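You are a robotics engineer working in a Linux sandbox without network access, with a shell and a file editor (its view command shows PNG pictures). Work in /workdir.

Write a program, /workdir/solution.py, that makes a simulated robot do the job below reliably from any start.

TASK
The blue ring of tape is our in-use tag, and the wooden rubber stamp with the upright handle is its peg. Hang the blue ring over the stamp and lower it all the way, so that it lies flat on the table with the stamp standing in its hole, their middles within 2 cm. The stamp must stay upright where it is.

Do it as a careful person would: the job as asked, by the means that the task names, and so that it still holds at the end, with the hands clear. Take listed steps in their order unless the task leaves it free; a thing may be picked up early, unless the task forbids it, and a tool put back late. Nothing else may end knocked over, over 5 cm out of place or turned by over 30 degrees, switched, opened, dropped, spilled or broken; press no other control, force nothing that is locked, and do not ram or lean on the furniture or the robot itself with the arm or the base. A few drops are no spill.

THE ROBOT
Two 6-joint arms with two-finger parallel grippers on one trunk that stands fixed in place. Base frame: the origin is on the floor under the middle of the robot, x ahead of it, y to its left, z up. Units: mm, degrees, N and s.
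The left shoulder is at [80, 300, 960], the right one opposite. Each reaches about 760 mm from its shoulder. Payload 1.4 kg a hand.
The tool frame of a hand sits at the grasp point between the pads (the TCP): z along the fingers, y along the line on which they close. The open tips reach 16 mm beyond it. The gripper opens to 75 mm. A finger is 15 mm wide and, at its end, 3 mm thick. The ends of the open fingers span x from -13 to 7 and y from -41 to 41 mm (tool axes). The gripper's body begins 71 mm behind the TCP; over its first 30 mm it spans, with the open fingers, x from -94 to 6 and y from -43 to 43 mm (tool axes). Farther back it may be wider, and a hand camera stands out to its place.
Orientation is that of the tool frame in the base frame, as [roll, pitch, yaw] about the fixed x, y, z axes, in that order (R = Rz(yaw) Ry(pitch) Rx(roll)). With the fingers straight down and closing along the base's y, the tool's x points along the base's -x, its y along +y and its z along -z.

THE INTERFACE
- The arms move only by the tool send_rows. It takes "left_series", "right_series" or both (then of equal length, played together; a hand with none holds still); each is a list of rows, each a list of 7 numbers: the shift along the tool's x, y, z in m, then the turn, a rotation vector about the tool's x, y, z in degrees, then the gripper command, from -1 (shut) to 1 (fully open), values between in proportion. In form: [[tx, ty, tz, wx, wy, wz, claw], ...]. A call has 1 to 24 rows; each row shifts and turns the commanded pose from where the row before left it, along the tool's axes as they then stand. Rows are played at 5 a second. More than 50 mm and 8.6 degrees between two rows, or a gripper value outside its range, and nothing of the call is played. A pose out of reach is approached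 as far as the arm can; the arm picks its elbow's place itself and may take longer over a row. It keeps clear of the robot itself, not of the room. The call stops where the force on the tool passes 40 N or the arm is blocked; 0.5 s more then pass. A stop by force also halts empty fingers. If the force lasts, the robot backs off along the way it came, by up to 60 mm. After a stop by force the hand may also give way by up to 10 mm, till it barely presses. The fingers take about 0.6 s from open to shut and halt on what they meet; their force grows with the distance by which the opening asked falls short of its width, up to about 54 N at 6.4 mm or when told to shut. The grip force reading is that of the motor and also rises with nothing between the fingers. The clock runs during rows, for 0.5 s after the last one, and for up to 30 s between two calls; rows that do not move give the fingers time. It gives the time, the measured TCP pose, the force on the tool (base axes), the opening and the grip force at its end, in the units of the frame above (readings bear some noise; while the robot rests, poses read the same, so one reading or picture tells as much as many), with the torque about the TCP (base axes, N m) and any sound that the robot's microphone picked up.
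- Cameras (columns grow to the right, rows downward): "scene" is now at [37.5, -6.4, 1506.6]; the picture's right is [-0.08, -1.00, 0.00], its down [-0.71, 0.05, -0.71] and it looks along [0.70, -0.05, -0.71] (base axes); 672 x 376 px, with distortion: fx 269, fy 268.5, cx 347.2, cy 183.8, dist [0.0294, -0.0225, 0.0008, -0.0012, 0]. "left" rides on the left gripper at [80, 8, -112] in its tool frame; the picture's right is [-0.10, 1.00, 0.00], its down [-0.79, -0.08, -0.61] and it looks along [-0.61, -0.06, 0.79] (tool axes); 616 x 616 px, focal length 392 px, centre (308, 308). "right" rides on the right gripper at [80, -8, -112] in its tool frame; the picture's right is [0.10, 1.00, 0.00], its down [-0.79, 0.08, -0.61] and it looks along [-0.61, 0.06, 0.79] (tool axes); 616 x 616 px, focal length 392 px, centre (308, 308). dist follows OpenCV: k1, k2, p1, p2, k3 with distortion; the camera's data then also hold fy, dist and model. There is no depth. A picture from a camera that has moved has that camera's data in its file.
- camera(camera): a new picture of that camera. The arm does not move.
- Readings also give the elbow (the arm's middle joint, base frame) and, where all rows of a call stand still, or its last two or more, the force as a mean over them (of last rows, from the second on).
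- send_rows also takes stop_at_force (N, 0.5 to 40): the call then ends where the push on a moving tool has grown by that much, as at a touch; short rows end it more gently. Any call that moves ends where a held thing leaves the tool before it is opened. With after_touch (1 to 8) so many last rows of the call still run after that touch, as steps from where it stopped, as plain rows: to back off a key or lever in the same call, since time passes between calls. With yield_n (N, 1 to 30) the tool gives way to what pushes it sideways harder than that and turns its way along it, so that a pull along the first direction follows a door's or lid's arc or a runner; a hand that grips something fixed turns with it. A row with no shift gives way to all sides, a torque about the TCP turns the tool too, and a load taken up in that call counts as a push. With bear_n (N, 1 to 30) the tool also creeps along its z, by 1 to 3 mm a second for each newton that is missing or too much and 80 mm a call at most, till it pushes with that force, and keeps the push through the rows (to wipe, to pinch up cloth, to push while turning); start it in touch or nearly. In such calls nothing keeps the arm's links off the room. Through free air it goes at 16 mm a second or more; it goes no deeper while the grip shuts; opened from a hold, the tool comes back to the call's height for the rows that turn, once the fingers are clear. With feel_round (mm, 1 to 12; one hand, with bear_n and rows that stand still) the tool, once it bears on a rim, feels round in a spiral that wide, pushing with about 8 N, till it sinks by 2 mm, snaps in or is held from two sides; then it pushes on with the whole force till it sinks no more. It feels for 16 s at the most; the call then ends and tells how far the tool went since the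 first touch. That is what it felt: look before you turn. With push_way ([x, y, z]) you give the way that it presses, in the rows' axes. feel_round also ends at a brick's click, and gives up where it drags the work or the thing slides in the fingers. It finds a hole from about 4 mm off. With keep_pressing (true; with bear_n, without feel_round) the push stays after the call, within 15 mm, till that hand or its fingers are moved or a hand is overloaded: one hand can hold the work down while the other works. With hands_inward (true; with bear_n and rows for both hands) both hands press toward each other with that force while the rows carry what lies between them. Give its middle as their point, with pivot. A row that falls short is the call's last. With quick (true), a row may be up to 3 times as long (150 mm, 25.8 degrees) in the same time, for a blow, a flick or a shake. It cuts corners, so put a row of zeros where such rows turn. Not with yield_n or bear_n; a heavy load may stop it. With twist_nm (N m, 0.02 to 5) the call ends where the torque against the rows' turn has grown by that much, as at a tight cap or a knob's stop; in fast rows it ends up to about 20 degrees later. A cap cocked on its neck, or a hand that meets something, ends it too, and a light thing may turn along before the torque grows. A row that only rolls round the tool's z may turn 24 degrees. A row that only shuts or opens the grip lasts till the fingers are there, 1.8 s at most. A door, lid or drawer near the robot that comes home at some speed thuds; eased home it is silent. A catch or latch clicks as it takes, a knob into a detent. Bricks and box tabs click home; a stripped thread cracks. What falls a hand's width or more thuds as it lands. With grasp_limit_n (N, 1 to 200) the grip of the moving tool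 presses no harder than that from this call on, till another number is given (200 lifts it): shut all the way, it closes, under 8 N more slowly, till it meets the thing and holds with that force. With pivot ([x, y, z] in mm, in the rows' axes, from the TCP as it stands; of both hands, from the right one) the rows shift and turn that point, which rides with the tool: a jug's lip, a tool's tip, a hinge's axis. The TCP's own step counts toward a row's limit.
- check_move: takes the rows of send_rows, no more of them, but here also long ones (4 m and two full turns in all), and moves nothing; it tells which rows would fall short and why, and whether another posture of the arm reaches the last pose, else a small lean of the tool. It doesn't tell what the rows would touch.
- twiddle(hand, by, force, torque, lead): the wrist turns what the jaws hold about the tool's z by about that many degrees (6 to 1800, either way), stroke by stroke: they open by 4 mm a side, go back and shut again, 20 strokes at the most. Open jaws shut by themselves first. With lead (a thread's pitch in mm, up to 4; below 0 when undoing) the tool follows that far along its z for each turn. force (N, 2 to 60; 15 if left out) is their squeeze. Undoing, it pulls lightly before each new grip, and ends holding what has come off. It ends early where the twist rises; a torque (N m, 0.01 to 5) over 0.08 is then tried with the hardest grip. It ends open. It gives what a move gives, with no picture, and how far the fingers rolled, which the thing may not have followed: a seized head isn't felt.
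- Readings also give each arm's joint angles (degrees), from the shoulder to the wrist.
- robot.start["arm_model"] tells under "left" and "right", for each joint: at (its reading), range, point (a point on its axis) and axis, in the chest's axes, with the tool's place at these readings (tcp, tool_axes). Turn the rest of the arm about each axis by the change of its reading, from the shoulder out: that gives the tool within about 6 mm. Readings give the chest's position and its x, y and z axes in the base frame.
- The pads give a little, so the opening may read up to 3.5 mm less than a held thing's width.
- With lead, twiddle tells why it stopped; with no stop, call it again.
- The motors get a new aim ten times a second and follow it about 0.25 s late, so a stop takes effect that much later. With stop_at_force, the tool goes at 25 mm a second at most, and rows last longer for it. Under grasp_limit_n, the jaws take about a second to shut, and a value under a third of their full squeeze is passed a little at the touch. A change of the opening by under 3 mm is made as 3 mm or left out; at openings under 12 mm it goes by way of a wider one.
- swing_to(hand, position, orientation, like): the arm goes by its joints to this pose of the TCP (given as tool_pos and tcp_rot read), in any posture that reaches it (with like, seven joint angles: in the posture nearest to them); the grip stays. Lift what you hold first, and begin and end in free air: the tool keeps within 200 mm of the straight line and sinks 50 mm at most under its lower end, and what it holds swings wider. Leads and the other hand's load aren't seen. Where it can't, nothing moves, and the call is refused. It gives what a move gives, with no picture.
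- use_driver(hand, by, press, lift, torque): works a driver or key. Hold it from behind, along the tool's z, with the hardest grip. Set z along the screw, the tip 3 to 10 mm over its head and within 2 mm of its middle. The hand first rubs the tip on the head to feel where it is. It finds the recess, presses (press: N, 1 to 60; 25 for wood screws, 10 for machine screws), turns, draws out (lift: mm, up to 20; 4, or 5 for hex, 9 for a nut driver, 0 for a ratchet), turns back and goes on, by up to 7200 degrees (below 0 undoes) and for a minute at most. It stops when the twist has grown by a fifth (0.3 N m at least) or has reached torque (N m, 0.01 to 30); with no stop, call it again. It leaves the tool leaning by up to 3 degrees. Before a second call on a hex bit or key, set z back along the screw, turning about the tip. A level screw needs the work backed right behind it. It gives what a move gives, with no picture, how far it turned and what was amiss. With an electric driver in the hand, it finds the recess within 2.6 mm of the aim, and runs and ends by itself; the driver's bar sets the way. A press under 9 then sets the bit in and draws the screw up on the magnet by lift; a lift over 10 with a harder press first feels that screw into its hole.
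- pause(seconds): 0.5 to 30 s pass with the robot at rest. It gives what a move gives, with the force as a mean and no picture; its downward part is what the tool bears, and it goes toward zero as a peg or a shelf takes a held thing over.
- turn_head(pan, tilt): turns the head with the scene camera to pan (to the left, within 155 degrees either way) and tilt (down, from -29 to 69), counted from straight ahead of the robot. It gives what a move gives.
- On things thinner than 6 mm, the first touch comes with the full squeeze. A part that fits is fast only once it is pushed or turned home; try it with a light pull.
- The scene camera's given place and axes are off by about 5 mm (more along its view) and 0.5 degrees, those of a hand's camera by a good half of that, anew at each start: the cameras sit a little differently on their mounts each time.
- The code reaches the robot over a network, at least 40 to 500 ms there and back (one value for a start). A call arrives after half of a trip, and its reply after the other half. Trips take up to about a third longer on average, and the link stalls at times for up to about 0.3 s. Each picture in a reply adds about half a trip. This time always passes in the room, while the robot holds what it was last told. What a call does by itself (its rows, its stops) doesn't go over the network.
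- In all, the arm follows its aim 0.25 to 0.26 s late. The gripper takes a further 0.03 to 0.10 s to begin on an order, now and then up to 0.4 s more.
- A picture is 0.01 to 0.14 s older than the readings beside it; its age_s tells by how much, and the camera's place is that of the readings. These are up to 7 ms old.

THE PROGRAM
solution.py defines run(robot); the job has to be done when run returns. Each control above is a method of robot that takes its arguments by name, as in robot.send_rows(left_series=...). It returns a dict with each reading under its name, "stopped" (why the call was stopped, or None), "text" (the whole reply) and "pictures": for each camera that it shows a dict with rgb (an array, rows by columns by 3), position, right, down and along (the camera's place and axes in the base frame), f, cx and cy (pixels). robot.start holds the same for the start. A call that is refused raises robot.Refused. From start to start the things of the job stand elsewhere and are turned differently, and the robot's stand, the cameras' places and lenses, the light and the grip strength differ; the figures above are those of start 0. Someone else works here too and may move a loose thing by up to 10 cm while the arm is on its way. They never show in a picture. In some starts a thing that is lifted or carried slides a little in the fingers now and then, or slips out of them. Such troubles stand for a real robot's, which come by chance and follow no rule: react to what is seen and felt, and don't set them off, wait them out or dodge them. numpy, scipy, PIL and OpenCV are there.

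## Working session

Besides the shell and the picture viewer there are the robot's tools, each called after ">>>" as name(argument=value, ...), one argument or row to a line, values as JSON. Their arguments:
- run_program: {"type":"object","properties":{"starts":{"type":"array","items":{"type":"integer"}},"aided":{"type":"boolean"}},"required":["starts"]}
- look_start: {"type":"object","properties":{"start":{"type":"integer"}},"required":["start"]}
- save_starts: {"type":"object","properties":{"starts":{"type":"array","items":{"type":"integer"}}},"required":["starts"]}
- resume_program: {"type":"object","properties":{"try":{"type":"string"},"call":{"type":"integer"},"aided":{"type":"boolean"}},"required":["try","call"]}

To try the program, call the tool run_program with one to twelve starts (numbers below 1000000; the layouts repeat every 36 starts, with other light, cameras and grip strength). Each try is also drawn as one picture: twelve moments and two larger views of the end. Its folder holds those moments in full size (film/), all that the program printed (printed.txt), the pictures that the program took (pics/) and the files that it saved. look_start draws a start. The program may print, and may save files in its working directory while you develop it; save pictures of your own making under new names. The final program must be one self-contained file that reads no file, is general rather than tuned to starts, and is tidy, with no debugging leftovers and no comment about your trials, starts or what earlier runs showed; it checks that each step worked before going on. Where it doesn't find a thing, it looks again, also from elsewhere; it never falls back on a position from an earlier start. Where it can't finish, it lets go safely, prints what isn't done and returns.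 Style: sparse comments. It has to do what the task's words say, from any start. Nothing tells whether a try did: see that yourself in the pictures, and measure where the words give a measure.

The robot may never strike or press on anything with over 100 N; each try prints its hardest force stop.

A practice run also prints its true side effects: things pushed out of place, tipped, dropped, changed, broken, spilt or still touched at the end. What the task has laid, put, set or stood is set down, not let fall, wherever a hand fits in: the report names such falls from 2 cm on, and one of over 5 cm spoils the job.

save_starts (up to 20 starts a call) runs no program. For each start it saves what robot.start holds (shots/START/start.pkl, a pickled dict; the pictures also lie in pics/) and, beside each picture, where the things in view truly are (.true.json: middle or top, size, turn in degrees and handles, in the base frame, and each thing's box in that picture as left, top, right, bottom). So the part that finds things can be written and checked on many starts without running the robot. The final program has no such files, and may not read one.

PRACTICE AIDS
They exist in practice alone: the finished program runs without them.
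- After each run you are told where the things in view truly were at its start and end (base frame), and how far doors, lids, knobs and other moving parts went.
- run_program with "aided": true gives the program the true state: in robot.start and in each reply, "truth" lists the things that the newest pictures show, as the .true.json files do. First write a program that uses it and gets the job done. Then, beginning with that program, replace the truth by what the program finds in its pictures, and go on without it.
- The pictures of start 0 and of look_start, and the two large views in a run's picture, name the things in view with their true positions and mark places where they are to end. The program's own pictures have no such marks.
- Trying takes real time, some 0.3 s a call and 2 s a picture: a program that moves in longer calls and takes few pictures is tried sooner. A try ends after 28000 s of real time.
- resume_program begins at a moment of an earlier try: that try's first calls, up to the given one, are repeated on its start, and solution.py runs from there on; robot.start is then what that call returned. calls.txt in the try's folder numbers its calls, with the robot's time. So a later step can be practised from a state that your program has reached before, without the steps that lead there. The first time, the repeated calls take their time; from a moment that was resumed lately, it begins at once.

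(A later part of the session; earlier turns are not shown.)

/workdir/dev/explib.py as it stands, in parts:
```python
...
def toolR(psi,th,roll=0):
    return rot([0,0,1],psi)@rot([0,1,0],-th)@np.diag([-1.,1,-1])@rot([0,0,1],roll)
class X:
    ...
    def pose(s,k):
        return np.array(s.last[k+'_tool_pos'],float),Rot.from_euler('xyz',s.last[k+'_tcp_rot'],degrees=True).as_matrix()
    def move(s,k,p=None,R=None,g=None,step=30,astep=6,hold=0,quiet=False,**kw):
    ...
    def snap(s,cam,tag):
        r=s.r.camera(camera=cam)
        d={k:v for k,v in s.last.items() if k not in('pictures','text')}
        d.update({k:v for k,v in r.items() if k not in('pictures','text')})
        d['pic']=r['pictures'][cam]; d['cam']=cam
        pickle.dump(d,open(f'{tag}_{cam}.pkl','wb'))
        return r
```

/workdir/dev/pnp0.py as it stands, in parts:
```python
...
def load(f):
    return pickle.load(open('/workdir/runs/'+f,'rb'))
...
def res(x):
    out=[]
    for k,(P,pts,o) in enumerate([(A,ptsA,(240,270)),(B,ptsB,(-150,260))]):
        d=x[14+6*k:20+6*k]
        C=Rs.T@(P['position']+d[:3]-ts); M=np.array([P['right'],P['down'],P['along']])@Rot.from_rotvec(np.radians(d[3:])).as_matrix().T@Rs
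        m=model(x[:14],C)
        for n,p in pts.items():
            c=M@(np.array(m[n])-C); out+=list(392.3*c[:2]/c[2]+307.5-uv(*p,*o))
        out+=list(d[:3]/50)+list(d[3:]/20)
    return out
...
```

```bash
cd /workdir/dev; cat > v_edges.py <<'EOF'
import cv2
import numpy as np
from scipy.ndimage import map_coordinates
from scipy.optimize import least_squares
from scipy.spatial.transform import Rotation

UP = np.array([0.0, 0.0, 1.0])
S = dict(ro=56., rc=41., rh=25., lw=27., l0=6., l1=18., ly=15.2, sx=29.7, sy=13.8, sz=3., bx=31., by=15., bz=20.5, br=1.5,
         r0=8., r1=7., z1=40., r2=15.3, z2=65.5, r3=12., z3=74.2, z4=78.)

# colour step from outside to inside of an edge
ANY, BLUE, BRIGHT, WHITE, RED = range(5)
STEPS = np.array([[0, 0, 0], [-.75, -.2, .6], [.58, .58, .58], [0, .45, .9], [-.1, -.85, -.5]])


def turn(vector):
    return Rotation.from_rotvec(vector, degrees=True).as_matrix()


def unit(v):
    return v / np.linalg.norm(v, axis=-1, keepdims=True)


class View:
    def __init__(self, picture):
        self.rgb = np.asarray(picture["rgb"], np.float32)
        self.smooth = cv2.GaussianBlur(self.rgb, (0, 0), 0.7)
        self.pos = np.array(picture["position"], float)
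        self.axes = Rotation.from_matrix([picture[k] for k in ("right", "down", "along")]).as_matrix()
        self.focal = np.array([picture["f"], picture.get("fy", picture["f"])])
        self.centre = np.array([picture["cx"], picture["cy"]]) - 0.5
        self.dist = np.array(picture.get("dist", np.zeros(5)), float)
        self.shift, self.twist = np.zeros(3), np.zeros(3)

    def project(self, points, shift=None, twist=None):
        shift = self.shift if shift is None else shift
        twist = self.twist if twist is None else twist
        c = (points - self.pos - shift) @ turn(twist) @ self.axes.T
        xy = c[..., :2] / np.maximum(c[..., 2:], 1.0)
        if self.dist.any():
            k1, k2, p1, p2, _ = self.dist
            x, y = xy[..., 0], xy[..., 1]
            r2 = np.minimum(x * x + y * y, 2.5)
            g = 1 + k1 * r2 + k2 * r2 * r2
            xy = np.stack([x * g + 2 * p1 * x * y + p2 * (r2 + 2 * x * x),
                           y * g + 2 * p2 * x * y + p1 * (r2 + 2 * y * y)], -1)
        return xy * self.focal + self.centre


def line(a, b, inward, kind, gap=2.0):
    a, b = np.array(a, float), np.array(b, float)
    n = max(2, int(np.linalg.norm(b - a) / gap))
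    p = a + np.outer((np.arange(n) + 1) / (n + 1), b - a)
    return np.hstack([p, np.tile([*unit(b - a), *inward, kind], (n, 1))])


def arc(r, z, angles, inward, kind):
    c, s, o = np.cos(angles), np.sin(angles), np.ones_like(angles)
    return np.stack([r * c, r * s, z * o, -s, c, 0 * o, inward[0] * c, inward[0] * s, inward[1] * o, kind * o], 1)


def lathe_edges(profile, eye, kind, crease):
    """Outline of a turned shape as seen from eye; profile holds (r, z) from foot to top."""
    edges, profile = [], np.array(profile, float)
    along = unit(np.diff(profile, axis=0))
    normals = along[:, ::-1] * [1, -1]
    reach, bearing = np.hypot(*eye[:2]), np.arctan2(eye[1], eye[0])
    for i, (r, z) in enumerate(profile[:-1]):
        nr, nz = normals[i]
        c = (nr * r - nz * (eye[2] - z)) / (nr * reach) if abs(nr) > 1e-6 else 2
        for a in (bearing + np.arccos(c), bearing - np.arccos(c)) if abs(c) < 1 else ():
            out = np.array([np.cos(a), np.sin(a)])
            edges.append(line([*(r * out), z], [*(profile[i + 1, 0] * out), profile[i + 1, 1]], [*(-nr * out), -nz], kind))
        if i and along[i - 1] @ normals[i] > 0:
            a = np.linspace(0, 2 * np.pi, int(2.5 * r), endpoint=False)
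            below, above = (n[0] * (reach * np.cos(a - bearing) - r) + n[1] * (eye[2] - z) > 0 for n in normals[i - 1:i + 1])
            edges.append(arc(r, z, a[below != above], -normals[i - 1] - normals[i], kind))
            if i == crease:
                edges.append(arc(r, z, a[below & above], along[i], BRIGHT))
    return edges


def handle():
    return [(S['r0'], S['bz']), (S['r1'], S['z1']), (S['r2'], S['z2']), (S['r3'], S['z3']), (0, S['z4'])]


class Ring:
    def __init__(self, pos, axes=np.eye(3)):
        self.pos, self.axes = np.array(pos, float), axes

    @staticmethod
    def edges(eye):
        R, H = S['ro'], S['rh']
        edges = lathe_edges([(38, 0), (R, 0), (R, H), (38, H)], eye, BLUE, 2)
        if eye[2] > H + 15:
            edges.append(arc(S['rc'], H, np.linspace(0, 2 * np.pi, 100, endpoint=False), (1, 0), BLUE))
        return np.vstack(edges)

    @staticmethod
    def holds(p, grow=0.0):
        r = np.hypot(p[..., 0], p[..., 1])
        return (np.abs(r - 47) < 9 + grow) & (np.abs(p[..., 2] - 12.5) < 12.5 + grow)


class Stamp:
    def __init__(self, pos, axes):
        self.pos, self.axes = np.array(pos, float), axes

    @staticmethod
    def edges(eye):
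        edges = lathe_edges(handle(), eye, ANY, 3)
        edges.append(arc(S['r0'], S['bz'], np.arctan2(eye[1], eye[0]) + np.linspace(-1.2, 1.2, 9), (1, 0), BRIGHT))
        corners = np.array([(-1, -1), (1, -1), (1, 1), (-1, 1), (-1, -1)])
        br = S['br']
        half = np.array([S['bx'], S['by']]) - br
        outs = [np.array([*(a + b) / 2, 0]) for a, b in zip(corners, corners[1:])]
        seen = [o @ eye > abs(o[:2]) @ (half + br) for o in outs]
        for i, (a, b, out) in enumerate(zip(corners, corners[1:], outs)):
            sole = np.array([S['sx'], S['sy']])
            if seen[i]:
                edges.append(line([*(a * sole), 0], [*(b * sole), 0], UP, RED))
            else:
                p, q = np.array([*(a * half), S['bz'] - br]), np.array([*(b * half), S['bz'] - br])
                n = unit(np.cross(q - p, eye - p)); n *= np.sign(n @ (out + UP))
                edges.append(line(p + br * n, q + br * n, -n, ANY))
            if seen[i] != seen[i - 1]:
                p, q = np.array([*(a * half), S['sz'] + br]), np.array([*(a * half), S['bz'] - br])
                n = unit(np.cross(q - p, eye - p)); n *= np.sign(n @ [*a, 0])
                edges.append(line(p + br * n, q + br * n, -n, ANY))
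        if unit(eye + [0, 15, -12])[1] < -0.2:
            box = [(x * S['lw'], -S['ly'], S['l0'] if z < 0 else S['l1']) for x, z in corners]
            edges += [line(p, q, -o[[0, 2, 1]], WHITE) for p, q, o in zip(box, box[1:], outs)]
        return np.vstack(edges)

    @staticmethod
    def holds(p, grow=0.0):
        r, z = np.array(handle()).T
        block = (np.abs(p - [0, 0, 12]) < np.array([30.5, 14.5, 8]) + grow).all(-1)
        return block | (np.hypot(p[..., 0], p[..., 1]) < np.interp(p[..., 2], z, r, -9, -9) + grow)


def visible_edges(view, thing, things):
    eye = view.pos + view.shift
    edges = thing.edges((eye - thing.pos) @ thing.axes)
    points = edges[:, :3] @ thing.axes.T + thing.pos
    rays = points[:, None] + unit(eye - points)[:, None] * np.arange(2.0, 120, 2)[:, None]
    hidden = np.zeros(len(edges), bool)
    for other in things:
        hidden |= other.holds((rays - other.pos) @ other.axes, -0.4 if other is thing else 1.5).any(1)
    edges, points = edges[~hidden], points[~hidden]
    uv = view.project(points)
    tangent = unit(view.project(points + 0.1 * edges[:, 3:6] @ thing.axes.T) - uv)
    normal = tangent[:, ::-1] * [1, -1]
    normal *= np.sign(((view.project(points + 0.1 * edges[:, 6:9] @ thing.axes.T) - uv) * normal).sum(1))[:, None]
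    ok = ((uv > 4) & (uv < np.array(view.rgb.shape[1::-1]) - 5)).all(1)
    return edges[ok, :3], uv[ok], normal[ok], edges[ok, 9].astype(int)


def match_edges(view, uv, normal, kind, span):
    steps = np.arange(-span - 1, span + 1.01, 0.5)
    at = uv[:, None] + steps[:, None] * normal[:, None]
    colour = np.stack([map_coordinates(view.smooth[..., c], [at[..., 1], at[..., 0]], order=1, mode="nearest") for c in range(3)], -1)
    slope = colour[:, 2:] - colour[:, :-2]
    strength = np.where(kind[:, None] == ANY, np.linalg.norm(slope, axis=2), np.einsum("nsc,nc->ns", slope, STEPS[kind]))
    mid = strength[:, 1:-1]
    peak = (mid >= strength[:, :-2]) & (mid > strength[:, 2:]) & (mid > 2.5)
    score = peak * np.sqrt(np.abs(mid)) * np.exp(-(steps[2:-2] / span) ** 2)
    i, n = score.argmax(1), np.arange(len(uv))
    a, b, c = strength[n, i], strength[n, i + 1], strength[n, i + 2]
    offset = steps[i + 2] + 0.25 * (a - c) / np.minimum(a - 2 * b + c, -1e-6)
    weight = (score[n, i] > 0) * np.clip(b / 12, 0, 1)
    return uv + np.where(weight > 0, offset, 0)[:, None] * normal, weight


def draw(view, things, path, zoom=3):
    U=[visible_edges(view,t,things) for t in things]
    uv=np.vstack([u[1] for u in U]); lo=np.maximum(uv.min(0)-20,0).astype(int); hi=(uv.max(0)+20).astype(int)
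    im=cv2.resize(view.rgb[lo[1]:hi[1],lo[0]:hi[0],::-1].astype(np.uint8),None,fx=zoom,fy=zoom,interpolation=cv2.INTER_CUBIC)
    for _,uv,n,k in U:
        m,w=match_edges(view,uv,n,k,2)
        for p,q,ww in zip(uv,m,w):
            c=(0,255,0) if ww>0 and np.linalg.norm(p-q)<1 else (0,0,255)
            cv2.circle(im,tuple(int(v) for v in ((p-lo+.5)*zoom-.5)*16),16,c,-1,cv2.LINE_AA,4)
    im=im[::-1,::-1] if view.rgb.shape[0]==616 else im
    if path: cv2.imwrite(path,im)
    return im
EOF
cat > fit1.py <<'EOF'
from v_edges import *
import pickle
np.set_printoptions(precision=2,suppress=True,linewidth=200)
def coarse(view,things,rng=45):
    E=[visible_edges(view,t,things) for t in things]
    uv,n,k=[np.concatenate([e[i] for e in E]) for i in (1,2,3)]
    g=cv2.GaussianBlur(view.rgb,(0,0),1.5); gx=cv2.Sobel(g,-1,1,0)/8; gy=cv2.Sobel(g,-1,0,1)/8
    gx,gy=[np.pad(a,((rng,rng),(rng,rng),(0,0))) for a in (gx,gy)]
    tot=0
    for (u,v),nn,kk in zip(uv.round().astype(int),n,k):
        d=gx[v:v+2*rng+1,u:u+2*rng+1]*nn[0]+gy[v:v+2*rng+1,u:u+2*rng+1]*nn[1]
        s=np.linalg.norm(d,axis=2)*.5 if kk==ANY else d@STEPS[kk]
        tot=tot+np.tanh(s/6)
    dv,du=np.array(np.unravel_index(tot.argmax(),tot.shape))-rng
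    def ray(p): return unit(np.array([*((p-view.centre)/view.focal),1])@view.axes)
    c=uv.mean(0); view.twist=view.twist+np.degrees(np.cross(ray(c+[du,dv]),ray(c)))
def fitcam(view,things,spans=(8,6,4,3,2,2)):
    for span in spans:
        P,M,N,W=[],[],[],[]
        for t in things:
            p,uv,n,k=visible_edges(view,t,things); m,w=match_edges(view,uv,n,k,span)
            P.append(p@t.axes.T+t.pos);M.append(m);N.append(n);W.append(w)
        P,M,N,W=map(np.concatenate,(P,M,N,W))
        def res(x):
            d=((view.project(P,x[:3],x[3:])-M)*N).sum(1); c=span/4
            return np.r_[np.sqrt(W)*np.sign(d)*c*np.sqrt(np.log1p((d/c)**2))/0.5,x[:3]/8,x[3:]/3]
        x=least_squares(res,np.r_[view.shift,view.twist],x_scale=[1,1,1,.2,.2,.2]).x
        view.shift,view.twist=x[:3],x[3:]
    d=((view.project(P)-M)*N).sum(1)
    return np.mean((W>0)&(abs(d)<1)),np.median(abs(d[W>0]))
if __name__=='__main__':
    things=[Ring([572,-164,900]),Stamp([576,-1,900],turn([0,0,-90]))]
    for n in 'a_left a_right b_right d_left f_left g_left h_left j_right'.split():
        v=View(pickle.load(open(f'/workdir/runs/004_start0/{n}.pkl','rb'))['pic'])
        coarse(v,things); q=fitcam(v,things); print(n,v.shift,v.twist,q)
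        draw(v,things,f'/workdir/view/fit_{n}.png',4)
EOF
python3 fit1.py
```

```text
a_left [-5.6  -1.14 -0.71] [2.01 0.53 2.05] (np.float64(0.9809027777777778), np.float64(0.20810461509316178))
a_right [ 4.28 -1.25 -1.38] [-0.87 -0.27  1.25] (np.float64(0.981549815498155), np.float64(0.14233757344116596))
b_right [ 4.65 -1.47 -1.31] [-0.88 -0.3   1.26] (np.float64(0.983271375464684), np.float64(0.13906700108946546))
d_left [-5.85 -1.24 -0.48] [2.03 0.49 2.03] (np.float64(0.9791666666666666), np.float64(0.21379216528312672))
f_left [-2.75 -5.52 -1.75] [ 1.6  -0.14  1.81] (np.float64(0.8038194444444444), np.float64(0.22505495298248474))
g_left [-4.03 -6.24 -2.55] [1.33 0.24 2.29] (np.float64(0.9003496503496503), np.float64(0.23833048069898258))
h_left [-5.68 -6.5  -1.52] [1.99 0.14 1.79] (np.float64(0.8175559380378657), np.float64(0.24984189813599095))
j_right [ 2.03 -3.76 -1.3 ] [-1.2   0.39  1.32] (np.float64(0.9318181818181818), np.float64(0.1582600607798005))
```

View /workdir/view/fit_g_left.png

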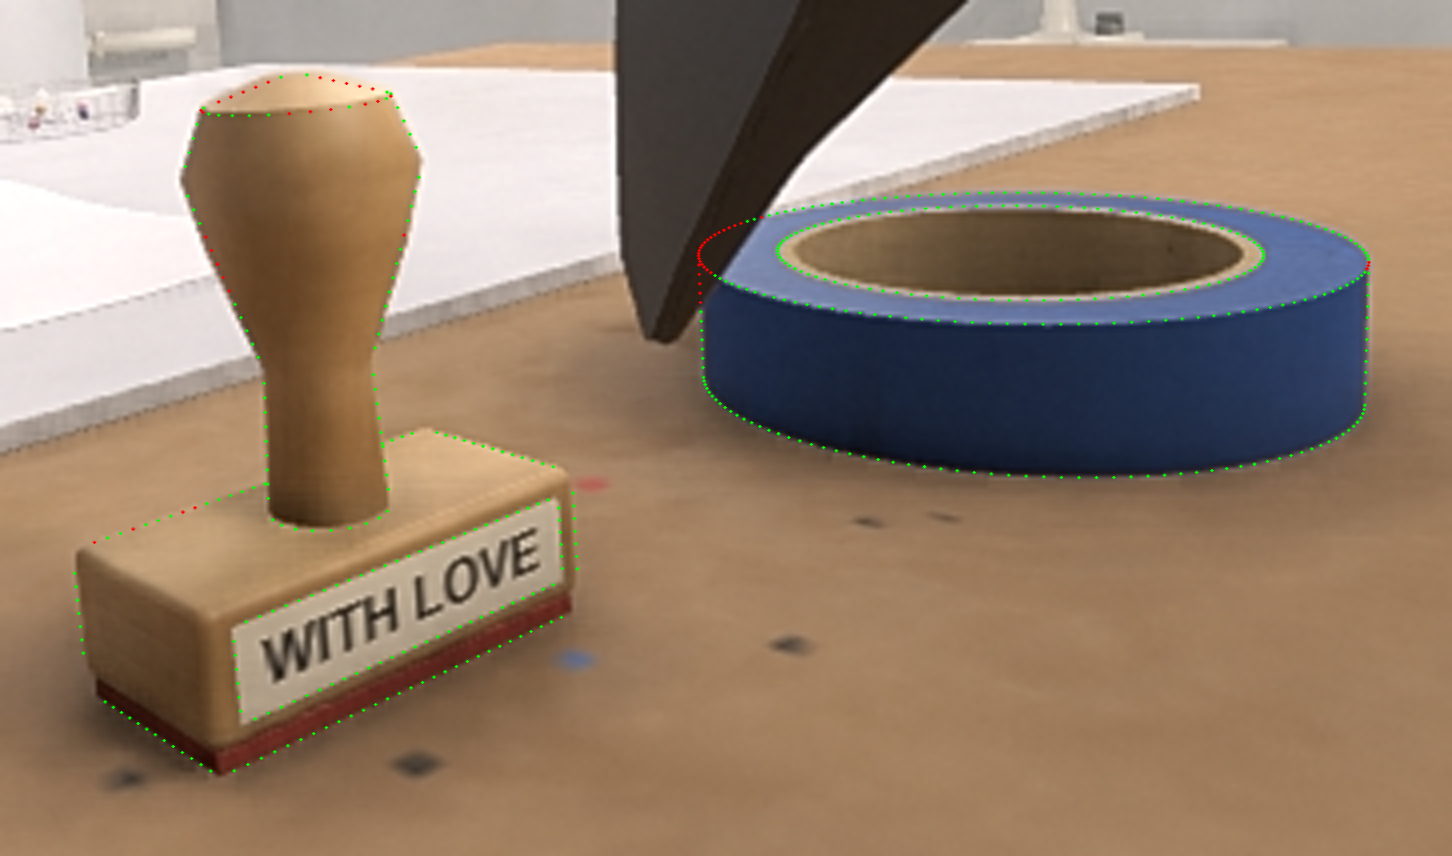

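```bash
cd /workdir/dev; cat > exp2.py <<'EOF'
import sys; sys.path.insert(0,'/workdir/dev')
from fit1 import *
np.set_printoptions(precision=1,suppress=True,linewidth=200)
MOUNT={'right':np.array([80,-7.9,-111.6]),'left':np.array([80,7.9,-111.6])}
def truth(x):
    T=x.last['truth']; r=[t for t in T if t['name']=='masking tape'][0]; s=[t for t in T if t['name']=='rubber stamp'][0]
    return r,s
def show(x,tag):
    r,s=truth(x); print('   ',tag,'ring',r['centre'],r['tilt'],r['foot_top_z'],'stamp',s['centre'],s['yaw'],s['tilt'])
def settle(x,k,p,R=None,n=3,tol=1.2):
    p=np.array(p,float)
    for i in range(n):
        pm,Rm=x.pose(k); e=p-pm
        if np.linalg.norm(e)<tol: break
        x.move(k,x.cmd[k][0]+e*0.8)
def run(robot):
    x=X(robot)
    ring=np.array([572,-164,900.]); st=np.array([576,-1,900.])
    things=[Ring(ring),Stamp(st,turn([0,0,-90]))]
    x.move('right',[306,-300,1010]); x.move('left',[306,300,1010])
    x.move('left',[400,200,1020],toolR(-40,35))
    # close-ups
    for i,(psi,th,d,z) in enumerate([(-20,45,40,1000),(-45,35,20,1005),(-70,45,50,990),(-30,30,30,1010),(-50,50,30,1000)]):
        R=toolR(psi,th); h=np.array([np.cos(np.radians(psi)),np.sin(np.radians(psi)),0])
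        x.move('left',np.array([576,-1,z])-d*h,R); x.snap('left',f'cu{i}')
    x.move('left',[400,130,1020],toolR(-60,40))
    x.move('left',[400,60,990],toolR(-75,40))
    R=toolR(30,45); p=ring+[0,0,21]+46*R[:,1]
    x.move('right',[420,-220,1020],toolR(20,40))
    x.move('right',p+[0,0,50],R,g=0.25); settle(x,'right',p+[0,0,50])
    v=View(x.snap('right','pre')['pictures']['right']); x.snap('left','pre')
    coarse(v,things[:1]); print(fitcam(v,things),v.shift,v.twist)
    pm,Rm=x.pose('right'); err=v.pos+v.shift+turn(v.twist)@(pm-v.pos)-pm; print('tcp err',err)
    R=turn(-v.twist)@R
    x.move('right',x.cmd['right'][0]-err-[0,0,25],R); settle(x,'right',p-err+[0,0,25])
    x.snap('right','pre2'); x.snap('left','pre2')
    x.move('right',x.cmd['right'][0]-[0,0,22],step=8); settle(x,'right',p-err); show(x,'down')
    x.snap('right','down'); x.snap('left','down')
    x.move('right',g=-1,hold=3,grasp_limit_n=30); show(x,'shut')
    x.snap('right','shut'); x.snap('left','shut')
    x.move('right',x.cmd['right'][0]+[0,0,40],step=15); show(x,'lift')
    x.snap('right','lift'); x.snap('left','lift')
    x.move('right',x.cmd['right'][0]+[-30,0,55],step=15); show(x,'lift')
    x.move('left',[440,170,1020],toolR(-60,42))
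    R2=turn([0,0,30])@R
    p2=st+[0,0,112]+46*R2[:,1]-err
    x.move('right',p2,R2,step=20,astep=4); show(x,'over')
    print(x.last['text'])
    for z in (92,70,50,38,28,28,20,12,6,2,0):
        r,s=truth(x); e=np.array([*s['centre'][:2],900+z+12.5])-r['centre']
        x.move('right',x.cmd['right'][0]+e,step=10); show(x,z)
        x.snap('right',f'z{z}'); x.snap('left',f'z{z}')
    x.snap('scene','end')
    x.move('right',g=(x.last['right_opening']+11)/37.5-1,hold=3); show(x,'open')
    x.snap('right','open'); x.snap('left','open')
    x.move('right',x.cmd['right'][0]+[0,0,35],step=8); show(x,'up')
    x.move('right',x.cmd['right'][0]+[-40,-20,60],step=15); show(x,'away')
    x.snap('right','away'); x.snap('left','away')
    x.move('right',x.cmd['right'][0]+[150,100,0],step=15); print(x.last['text'])
EOF
cat explib.py exp2.py > ../solution.py
```

```text
(no output)
```

>>> run_program(
  starts=[0],
  aided=true,
)

```text
start 0: the program ran to its end; ended at 66 s after 83 calls; force stops 0; side effects: none; picture: runs/005_start0/film.png
truly, at the start (base frame, mm): masking tape middle [572.0, -164.0, 912.0], turned 85.0 degrees; work table top [820.0, 350.0, 900.0], turned -90.0 degrees; rubber stamp middle [576.0, -1.0, 939.0], turned -90.0 degrees; masking tape middle [600.0, 260.0, 912.0], turned -90.0 degrees
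truly, at the end (base frame, mm): masking tape middle [577.0, 0.0, 912.0], turned 114.0 degrees; work table top [820.0, 350.0, 900.0], turned -90.0 degrees; rubber stamp middle [576.0, -1.0, 939.0], turned -90.0 degrees; masking tape middle [600.0, 260.0, 912.0], turned -90.0 degrees
.0 26.3 q [29.8, 44.3, 0.0, 60.4, 35.9, 69.8, -20.2] pics []
    6 ring [577.0, 0.0, 924.0] 3 [908.0, 940.0] stamp [576.0, -1.0, 939.0] -90.0 0
right t 56.1 cmd [538.3  25.2 937.7] err [ -1.   -2.  -10.8] rot [-0.9  1.3 -0.6] F [5.6, 2.8, 2.5] open 19.0 26.1 q [29.8, 44.2, 0.0, 63.0, 33.0, 69.8, -20.3] pics []
    2 ring [578.0, 0.0, 915.0] 2 [899.0, 930.0] stamp [576.0, -1.0, 939.0] -90.0 0
right t 57.4 cmd [536.3  24.2 935.2] err [ 0.2 -1.1 -8.8] rot [-0.6  0.8 -0.6] F [8.8, 5.4, 0.3] open 19.0 25.9 q [29.8, 43.5, 0.0, 64.4, 31.7, 69.7, -20.3] pics []
    0 ring [578.0, 0.0, 914.0] 2 [900.0, 929.0] stamp [576.0, -1.0, 939.0] -90.0 0
right t 60.1 cmd [536.3  24.2 935.2] err [ 0.3 -1.5 -9.1] rot [-0.6  0.9 -0.6] F [-0.8, 0.0, -0.9] open 30.1 0.1 q [29.8, 43.6, 0.0, 64.4, 31.7, 69.8, -20.3] pics []
    open ring [577.0, 0.0, 912.0] 0 [900.0, 925.0] stamp [577.0, -1.0, 939.0] -90.0 1
right t 62.1 cmd [536.3  24.2 970.2] err [  0.1  -0.6 -10.1] rot [-0.4  0.8 -0.3] F [-2.4, -0.9, -2.5] open 30.1 0.1 q [29.8, 43.4, 0.0, 57.2, 39.0, 69.5, -20.4] pics []
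    up ring [577.0, 0.0, 912.0] 0 [900.0, 925.0] stamp [576.0, -1.0, 939.0] -90.0 0
right t 63.7 cmd [ 496.3    4.2 1030.2] err [ 3.9  0.4 -4.5] rot [ 0.1 -0.2 -0.2] F [9.2, 3.4, 2.9] open 30.1 0.1 q [30.0, 32.2, 0.0, 61.0, 45.3, 69.5, -20.4] pics []
    away ring [577.0, 0.0, 912.0] 0 [900.0, 925.0] stamp [576.0, -1.0, 939.0] -90.0 0
right t 65.6 cmd [ 646.3  104.2 1030.2] err [-105.5  -73.     5.2] rot [ 0.6 -0.8  0. ] F [-5.5, -3.5, -1.5] open 30.1 0.1 q [30.3, 53.9, 0.0, 21.0, 62.8, 69.5, -20.3] pics []
time_s: 65.6
left_tool_pos: [434.7, 174.5, 996.6]
left_tcp_rot: [178.2, 45.5, 118.4]
left_force: [-0.4, -0.6, -1.4]
left_ft_torque: [0.02, -0.05, 0.05]
left_opening: 75.0
left_gripper_force: 0.1
left_joint angles: [8.8, 4.4, 0.0, 103.1, 39.4, 56.7, -41.9]
left_elbow: [99.9, 294.0, 1223.0]
right_tool_pos: [540.8, 31.2, 1035.4]
right_tcp_rot: [179.2, 46.1, -121.8]
right_force: [-5.5, -3.5, -1.5]
right_ft_torque: [0.04, -0.07, 0.05]
right_opening: 30.1
right_gripper_force: 0.1
right_joint angles: [30.3, 53.9, 0.0, 21.0, 62.8, 69.5, -20.3]
right_elbow: [262.0, -182.1, 1114.9]
right hand out of reach, approached as far as the arm can: row 4 (row 4: the arm can't take that pose from this posture; short by 4.0 mm and 0.0 degrees)
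right joints allow a turn about the tool's z of: [0.0, -10.0]
chest position: [0.0, 0.2, 959.9]
chest axes: [[1.0, 0.0, 0.0], [0.0, 1.0, 0.0], [0.0, 0.0, 1.0]]
head pan, tilt: [-4.4, 45.0]
```

```bash
cd /workdir/runs/005_start0; grep -v "^left_\|^right_\|^chest\|^head" printed.txt | cut -c1-220; cat > /workdir/dev/mont.py <<'EOF'
import sys,pickle,cv2,numpy as np
d=sys.argv[1]; out=sys.argv[2]; I=[]
for n in sys.argv[3:]:
    im=pickle.load(open(f'{d}/{n}.pkl','rb'))['pic']['rgb'][...,::-1] if not n.endswith('png') else cv2.imread(f'{d}/{n}')
    if im.shape[0]==616: im=im[::-1,::-1]
    else: im=cv2.copyMakeBorder(im[:,28:644],120,120,0,0,0)
    im=np.ascontiguousarray(im); cv2.putText(im,n,(5,600),0,0.6,(0,0,255),2); I.append(im)
while len(I)%3: I.append(I[0]*0)
cv2.imwrite(out,np.vstack([np.hstack(I[i:i+3]) for i in range(0,len(I),3)]))
EOF
python3 /workdir/dev/mont.py . /workdir/view/a.png pre_right down_right shut_right pre_left down_left shut_left
python3 /workdir/dev/mont.py . /workdir/view/b.png z92_right z28_right z0_right z92_left z28_left open_left
```

```text
right t 1.6 cmd [ 306. -300. 1010.] err [-1.3 -1.7 -3.3] rot [ 0.   0.7 -0. ] F [-2.2, -0.9, -3.2] open 75.0 0.2 q [-0.1, 4.3, 0.0, 94.2, 82.1, 90.4, 0.0] pics []
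left t 3.3 cmd [ 306.  300. 1010.] err [ 0.  -2.1 -3.6] rot [0.  0.7 0. ] F [-1.1, -0.3, -2.7] open 75.0 0.2 q [0.3, 4.5, 0.0, 94.0, 81.9, 89.7, -0.2] pics []
left t 5.7 cmd [ 400.  200. 1020.] err [-0.4  2.7 -0.9] rot [0.3 0.6 0.6] F [5.5, -0.3, 3.0] open 75.0 0.1 q [11.6, -1.8, 0.0, 100.9, 49.7, 74.6, -23.5] pics []
left t 8.0 cmd [ 538.4   12.7 1000. ] err [-1.3  2.1  4.1] rot [-0.5 -0.4 -0.2] F [-8.1, 6.5, -3.4] open 75.0 0.1 q [32.8, 33.7, 0.0, 64.4, 37.0, 98.7, 9.1] pics []
left t 9.8 cmd [ 561.9   13.1 1005. ] err [-6.7 -1.4  3.9] rot [-1.4 -2.4  5. ] F [-2.3, 0.6, -0.1] open 75.0 0.0 q [29.1, 58.0, 0.0, 15.6, 69.1, 83.9, -9.0] pics []
left t 11.7 cmd [558.9  46.  990. ] err [-8.4 -0.7 -9.5] rot [-0.7 -1.   5.2] F [11.9, -3.3, 4.2] open 75.0 0.0 q [21.2, 39.5, 0.0, 59.1, 44.3, 60.7, -33.8] pics []
left t 14.2 cmd [ 550.   14. 1010.] err [-5.4  6.3  0.5] rot [-3.4 -3.8 -0.6] F [-2.8, 2.0, 0.0] open 75.0 0.1 q [29.6, 55.7, 0.0, 18.7, 70.7, 88.6, -0.3] pics []
left t 16.0 cmd [ 556.7   22.  1000. ] err [ -6.9   3.4 -12.4] rot [-2.1 -2.6 -0.1] F [9.3, -5.5, 1.5] open 75.0 0.0 q [24.8, 30.5, 0.0, 77.4, 21.6, 70.3, -16.3] pics []
left t 18.3 cmd [ 400.  130. 1020.] err [ -3.3   3.7 -19. ] rot [-2.7 -3.3 -0.2] F [4.8, -2.3, 2.4] open 75.0 0.0 q [18.2, -2.0, 0.0, 108.7, 36.9, 63.2, -33.7] pics []
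left t 19.5 cmd [400.  60. 990.] err [ -6.6   6.8 -16.1] rot [-2.1 -3.2  0.1] F [-1.1, 1.3, -0.6] open 75.0 0.1 q [27.1, 7.2, 0.0, 104.5, 34.9, 61.3, -39.8] pics []
right t 21.7 cmd [ 420. -220. 1020.] err [ 0.9 -2.8 -0.9] rot [ 0.   0.5 -0.6] F [3.8, 0.2, 3.1] open 75.0 0.1 q [10.2, -4.5, 0.0, 106.1, 39.2, 84.0, -7.0] pics []
right t 23.5 cmd [ 549.  -124.2  971. ] err [-2.  -4.   2.3] rot [-0.1  0.1 -0.6] F [-9.4, -3.4, -2.9] open 47.0 0.1 q [17.5, 24.4, 0.0, 85.0, 26.3, 81.6, -8.6] pics []
right t 24.4 cmd [ 550.6 -120.9  969.2] err [-3.3 -2.9  1.4] rot [-0.2  0.2 -0.2] F [-4.7, -2.1, -0.6] open 47.0 0.0 q [17.9, 25.0, 0.0, 84.7, 26.2, 81.7, -8.6] pics []
right t 25.2 cmd [ 552.  -121.2  969.5] err [-2.5 -2.3  1.8] rot [-0.1  0.1 -0.1] F [-4.5, -1.9, -1.5] open 47.0 0.1 q [17.9, 25.4, 0.0, 84.1, 26.2, 81.6, -8.6] pics []
(np.float64(0.9311740890688259), np.float64(0.17126339483284198)) [ 4.9 -2.5 -1.3] [-0.9 -0.2  1.3]
tcp err [ 3.4 -0.4 -2. ]
right t 26.6 cmd [ 548.6 -120.9  946.5] err [ 0.4 -0.7  6.2] rot [ 0.2 -0.5  0. ] F [1.4, -0.5, 3.3] open 47.0 0.1 q [18.0, 25.4, 0.0, 88.9, 20.4, 81.7, -7.0] pics []
right t 27.4 cmd [ 545.9 -122.6  942.7] err [ 0.6 -0.9  2.4] rot [ 0.  -0.1 -0.1] F [1.5, 0.5, 2.1] open 47.0 0.0 q [17.9, 25.4, 0.0, 90.5, 19.4, 81.7, -7.0] pics []
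right t 28.3 cmd [ 545.2 -122.8  945. ] err [ 1.1 -1.  -0.3] rot [ 0.1 -0.  -0. ] F [1.0, 0.5, -0.5] open 47.0 0.1 q [17.8, 25.4, 0.0, 90.6, 19.4, 81.7, -7.0] pics []
right t 29.1 cmd [ 544.7 -122.8  947.6] err [ 1.1 -0.9 -3.1] rot [ 0.1  0.1 -0. ] F [2.4, 0.6, -1.0] open 47.0 0.1 q [17.8, 25.3, 0.0, 90.6, 19.5, 81.7, -7.0] pics []
right t 30.8 cmd [ 544.7 -122.8  925.6] err [ 0.6 -0.7  7. ] rot [ 0.3 -0.6  0. ] F [1.0, 0.1, 1.8] open 47.0 0.0 q [17.9, 25.4, 0.0, 93.6, 15.7, 81.7, -7.0] pics []
right t 31.6 cmd [ 544.9 -123.1  917.9] err [ 0.3 -0.4  7.8] rot [ 0.3 -0.6 -0.1] F [0.3, 0.3, 3.2] open 47.0 0.1 q [17.9, 25.8, 0.0, 94.7, 14.2, 81.7, -7.0] pics []
right t 32.5 cmd [ 545.3 -123.3  915.8] err [ 0.3 -0.5  7.8] rot [ 0.3 -0.6 -0.1] F [0.0, 0.4, 2.1] open 47.0 0.1 q [17.8, 26.0, 0.0, 94.9, 13.8, 81.7, -7.0] pics []
    down ring [572.0, -164.0, 912.0] 0 [900.0, 925.0] stamp [576.0, -1.0, 939.0] -90.0 0
right t 35.5 cmd [ 545.3 -123.3  915.8] err [ 1.  -0.5  5.8] rot [ 0.2 -0.8 -0. ] F [-3.4, -1.1, 0.4] open 19.2 26.1 q [17.9, 26.2, 0.0, 95.1, 13.2, 81.8, -7.0] pics []
    shut ring [571.0, -164.0, 913.0] 0 [900.0, 925.0] stamp [576.0, -1.0, 939.0] -90.0 0
right t 37.2 cmd [ 545.3 -123.3  955.8] err [ -6.2  -2.2 -18.7] rot [-0.8  2.6 -0.1] F [-4.0, -1.7, -4.6] open 19.2 26.3 q [17.9, 26.0, 0.0, 89.9, 22.2, 81.8, -6.9] pics []
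    lift ring [563.0, -166.0, 926.0] 4 [908.0, 943.0] stamp [576.0, -1.0, 939.0] -90.0 0
right t 39.2 cmd [ 515.3 -123.3 1010.8] err [ -2.1  -3.  -15.7] rot [-0.5  2.4  0.1] F [0.5, -1.3, -3.3] open 19.0 26.1 q [18.9, 18.6, 0.0, 87.1, 31.9, 82.1, -6.2] pics []
    lift ring [538.0, -166.0, 984.0] 3 [968.0, 1001.0] stamp [576.0, -1.0, 939.0] -90.0 0
left t 40.9 cmd [ 440.  170. 1020.] err [ -6.1   3.9 -25.6] rot [-2.3 -2.6 -0.5] F [0.3, -1.3, -1.8] open 75.0 0.1 q [8.9, 4.5, 0.0, 103.4, 39.4, 56.8, -41.9] pics []
right t 43.3 cmd [ 533.3   23.2 1014.7] err [-2.2 -4.2 -1. ] rot [-0.3  0.6 -0.7] F [0.1, -0.6, -0.1] open 19.0 26.1 q [29.7, 43.8, 0.0, 44.2, 51.4, 69.8, -20.1] pics []
    over ring [572.0, -4.0, 1002.0] 2 [987.0, 1017.0] stamp [576.0, -1.0, 939.0] -90.0 0
time_s: 43.3
right joints allow a turn about the tool's z of: [140.0, -100.0]
right t 44.1 cmd [ 537.3   26.2 1017.2] err [-2.5 -4.  -2.5] rot [-0.4  0.7 -0.7] F [-6.7, -5.1, -5.4] open 19.0 26.4 q [29.8, 46.2, 0.0, 39.6, 53.6, 69.8, -20.1] pics []
    92 ring [576.0, -1.0, 1003.0] 2 [989.0, 1018.0] stamp [576.0, -1.0, 939.0] -90.0 0
right t 45.8 cmd [537.3  26.2 996.7] err [ -1.9  -3.5 -16.5] rot [-1.3  2.2 -0.7] F [7.0, 3.4, 1.9] open 19.0 26.3 q [29.9, 46.0, 0.0, 47.3, 48.0, 69.8, -20.1] pics []
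    70 ring [576.0, -1.0, 967.0] 4 [950.0, 984.0] stamp [576.0, -1.0, 939.0] -90.0 0
right t 47.0 cmd [537.3  26.2 992.2] err [ -2.3  -3.3 -14.7] rot [-1.2  2.  -0.6] F [14.0, 6.6, 1.9] open 19.0 25.8 q [29.9, 45.3, 0.0, 49.2, 46.4, 69.8, -20.1] pics []
    50 ring [576.0, -1.0, 964.0] 3 [948.0, 980.0] stamp [576.0, -1.0, 939.0] -90.0 0
right t 48.5 cmd [537.3  26.2 978.7] err [ -2.6  -3.4 -17.1] rot [-1.3  2.2 -0.7] F [8.2, 4.6, 1.5] open 19.0 25.7 q [29.9, 44.8, 0.0, 53.5, 42.8, 69.8, -20.1] pics []
    38 ring [576.0, -1.0, 948.0] 4 [931.0, 965.0] stamp [576.0, -1.0, 939.0] -90.0 0
right t 49.8 cmd [537.3  26.2 971.2] err [ -3.   -3.5 -15.3] rot [-1.3  2.1 -0.7] F [8.1, 4.6, 0.8] open 19.0 26.0 q [29.9, 44.4, 0.0, 55.8, 40.9, 69.8, -20.1] pics []
    28 ring [575.0, -1.0, 942.0] 4 [926.0, 959.0] stamp [576.0, -1.0, 939.0] -90.0 0
right t 51.0 cmd [538.3  26.2 969.7] err [ -3.5  -3.6 -14.2] rot [-1.2  2.1 -0.7] F [2.6, 0.5, -1.6] open 19.0 25.9 q [29.9, 44.4, 0.0, 55.8, 40.8, 69.8, -20.1] pics []
    28 ring [576.0, -1.0, 942.0] 3 [926.0, 959.0] stamp [576.0, -1.0, 939.0] -90.0 0
right t 52.2 cmd [538.3  26.2 960.2] err [ -3.5  -3.2 -15. ] rot [-1.2  2.1 -0.7] F [4.1, 0.8, -0.8] open 19.0 25.9 q [29.9, 44.4, 0.0, 58.2, 38.5, 69.8, -20.1] pics []
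    20 ring [576.0, -1.0, 932.0] 4 [916.0, 949.0] stamp [576.0, -1.0, 939.0] -90.0 0
right t 53.6 cmd [538.3  26.2 952.7] err [ -3.2  -4.5 -15.5] rot [-1.3  2.2 -0.7] F [-0.3, 0.0, -1.4] open 19.0 25.9 q [29.8, 44.3, 0.0, 60.0, 36.9, 69.8, -20.1] pics []
    12 ring [575.0, -1.0, 924.0] 4 [907.0, 941.0] stamp [576.0, -1.0, 939.0] -90.0 0
right t 54.9 cmd [539.3  26.2 947.2] err [ -2.9  -2.9 -10.9] rot [-1.   1.7 -0.6] F [3.0, 1.6, -0.1] open 19.0 26.3 q [29.8, 44.3, 0.0, 60.4, 35.9, 69.8, -20.2] pics []
    6 ring [577.0, 0.0, 924.0] 3 [908.0, 940.0] stamp [576.0, -1.0, 939.0] -90.0 0
right t 56.1 cmd [538.3  25.2 937.7] err [ -1.   -2.  -10.8] rot [-0.9  1.3 -0.6] F [5.6, 2.8, 2.5] open 19.0 26.1 q [29.8, 44.2, 0.0, 63.0, 33.0, 69.8, -20.3] pics []
    2 ring [578.0, 0.0, 915.0] 2 [899.0, 930.0] stamp [576.0, -1.0, 939.0] -90.0 0
right t 57.4 cmd [536.3  24.2 935.2] err [ 0.2 -1.1 -8.8] rot [-0.6  0.8 -0.6] F [8.8, 5.4, 0.3] open 19.0 25.9 q [29.8, 43.5, 0.0, 64.4, 31.7, 69.7, -20.3] pics []
    0 ring [578.0, 0.0, 914.0] 2 [900.0, 929.0] stamp [576.0, -1.0, 939.0] -90.0 0
right t 60.1 cmd [536.3  24.2 935.2] err [ 0.3 -1.5 -9.1] rot [-0.6  0.9 -0.6] F [-0.8, 0.0, -0.9] open 30.1 0.1 q [29.8, 43.6, 0.0, 64.4, 31.7, 69.8, -20.3] pics []
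    open ring [577.0, 0.0, 912.0] 0 [900.0, 925.0] stamp [577.0, -1.0, 939.0] -90.0 1
right t 62.1 cmd [536.3  24.2 970.2] err [  0.1  -0.6 -10.1] rot [-0.4  0.8 -0.3] F [-2.4, -0.9, -2.5] open 30.1 0.1 q [29.8, 43.4, 0.0, 57.2, 39.0, 69.5, -20.4] pics []
    up ring [577.0, 0.0, 912.0] 0 [900.0, 925.0] stamp [576.0, -1.0, 939.0] -90.0 0
right t 63.7 cmd [ 496.3    4.2 1030.2] err [ 3.9  0.4 -4.5] rot [ 0.1 -0.2 -0.2] F [9.2, 3.4, 2.9] open 30.1 0.1 q [30.0, 32.2, 0.0, 61.0, 45.3, 69.5, -20.4] pics []
    away ring [577.0, 0.0, 912.0] 0 [900.0, 925.0] stamp [576.0, -1.0, 939.0] -90.0 0
right t 65.6 cmd [ 646.3  104.2 1030.2] err [-105.5  -73.     5.2] rot [ 0.6 -0.8  0. ] F [-5.5, -3.5, -1.5] open 30.1 0.1 q [30.3, 53.9, 0.0, 21.0, 62.8, 69.5, -20.3] pics []
time_s: 65.6
right hand out of reach, approached as far as the arm can: row 4 (row 4: the arm can't take that pose from this posture; short by 4.0 mm and 0.0 degrees)
right joints allow a turn about the tool's z of: [0.0, -10.0]
```

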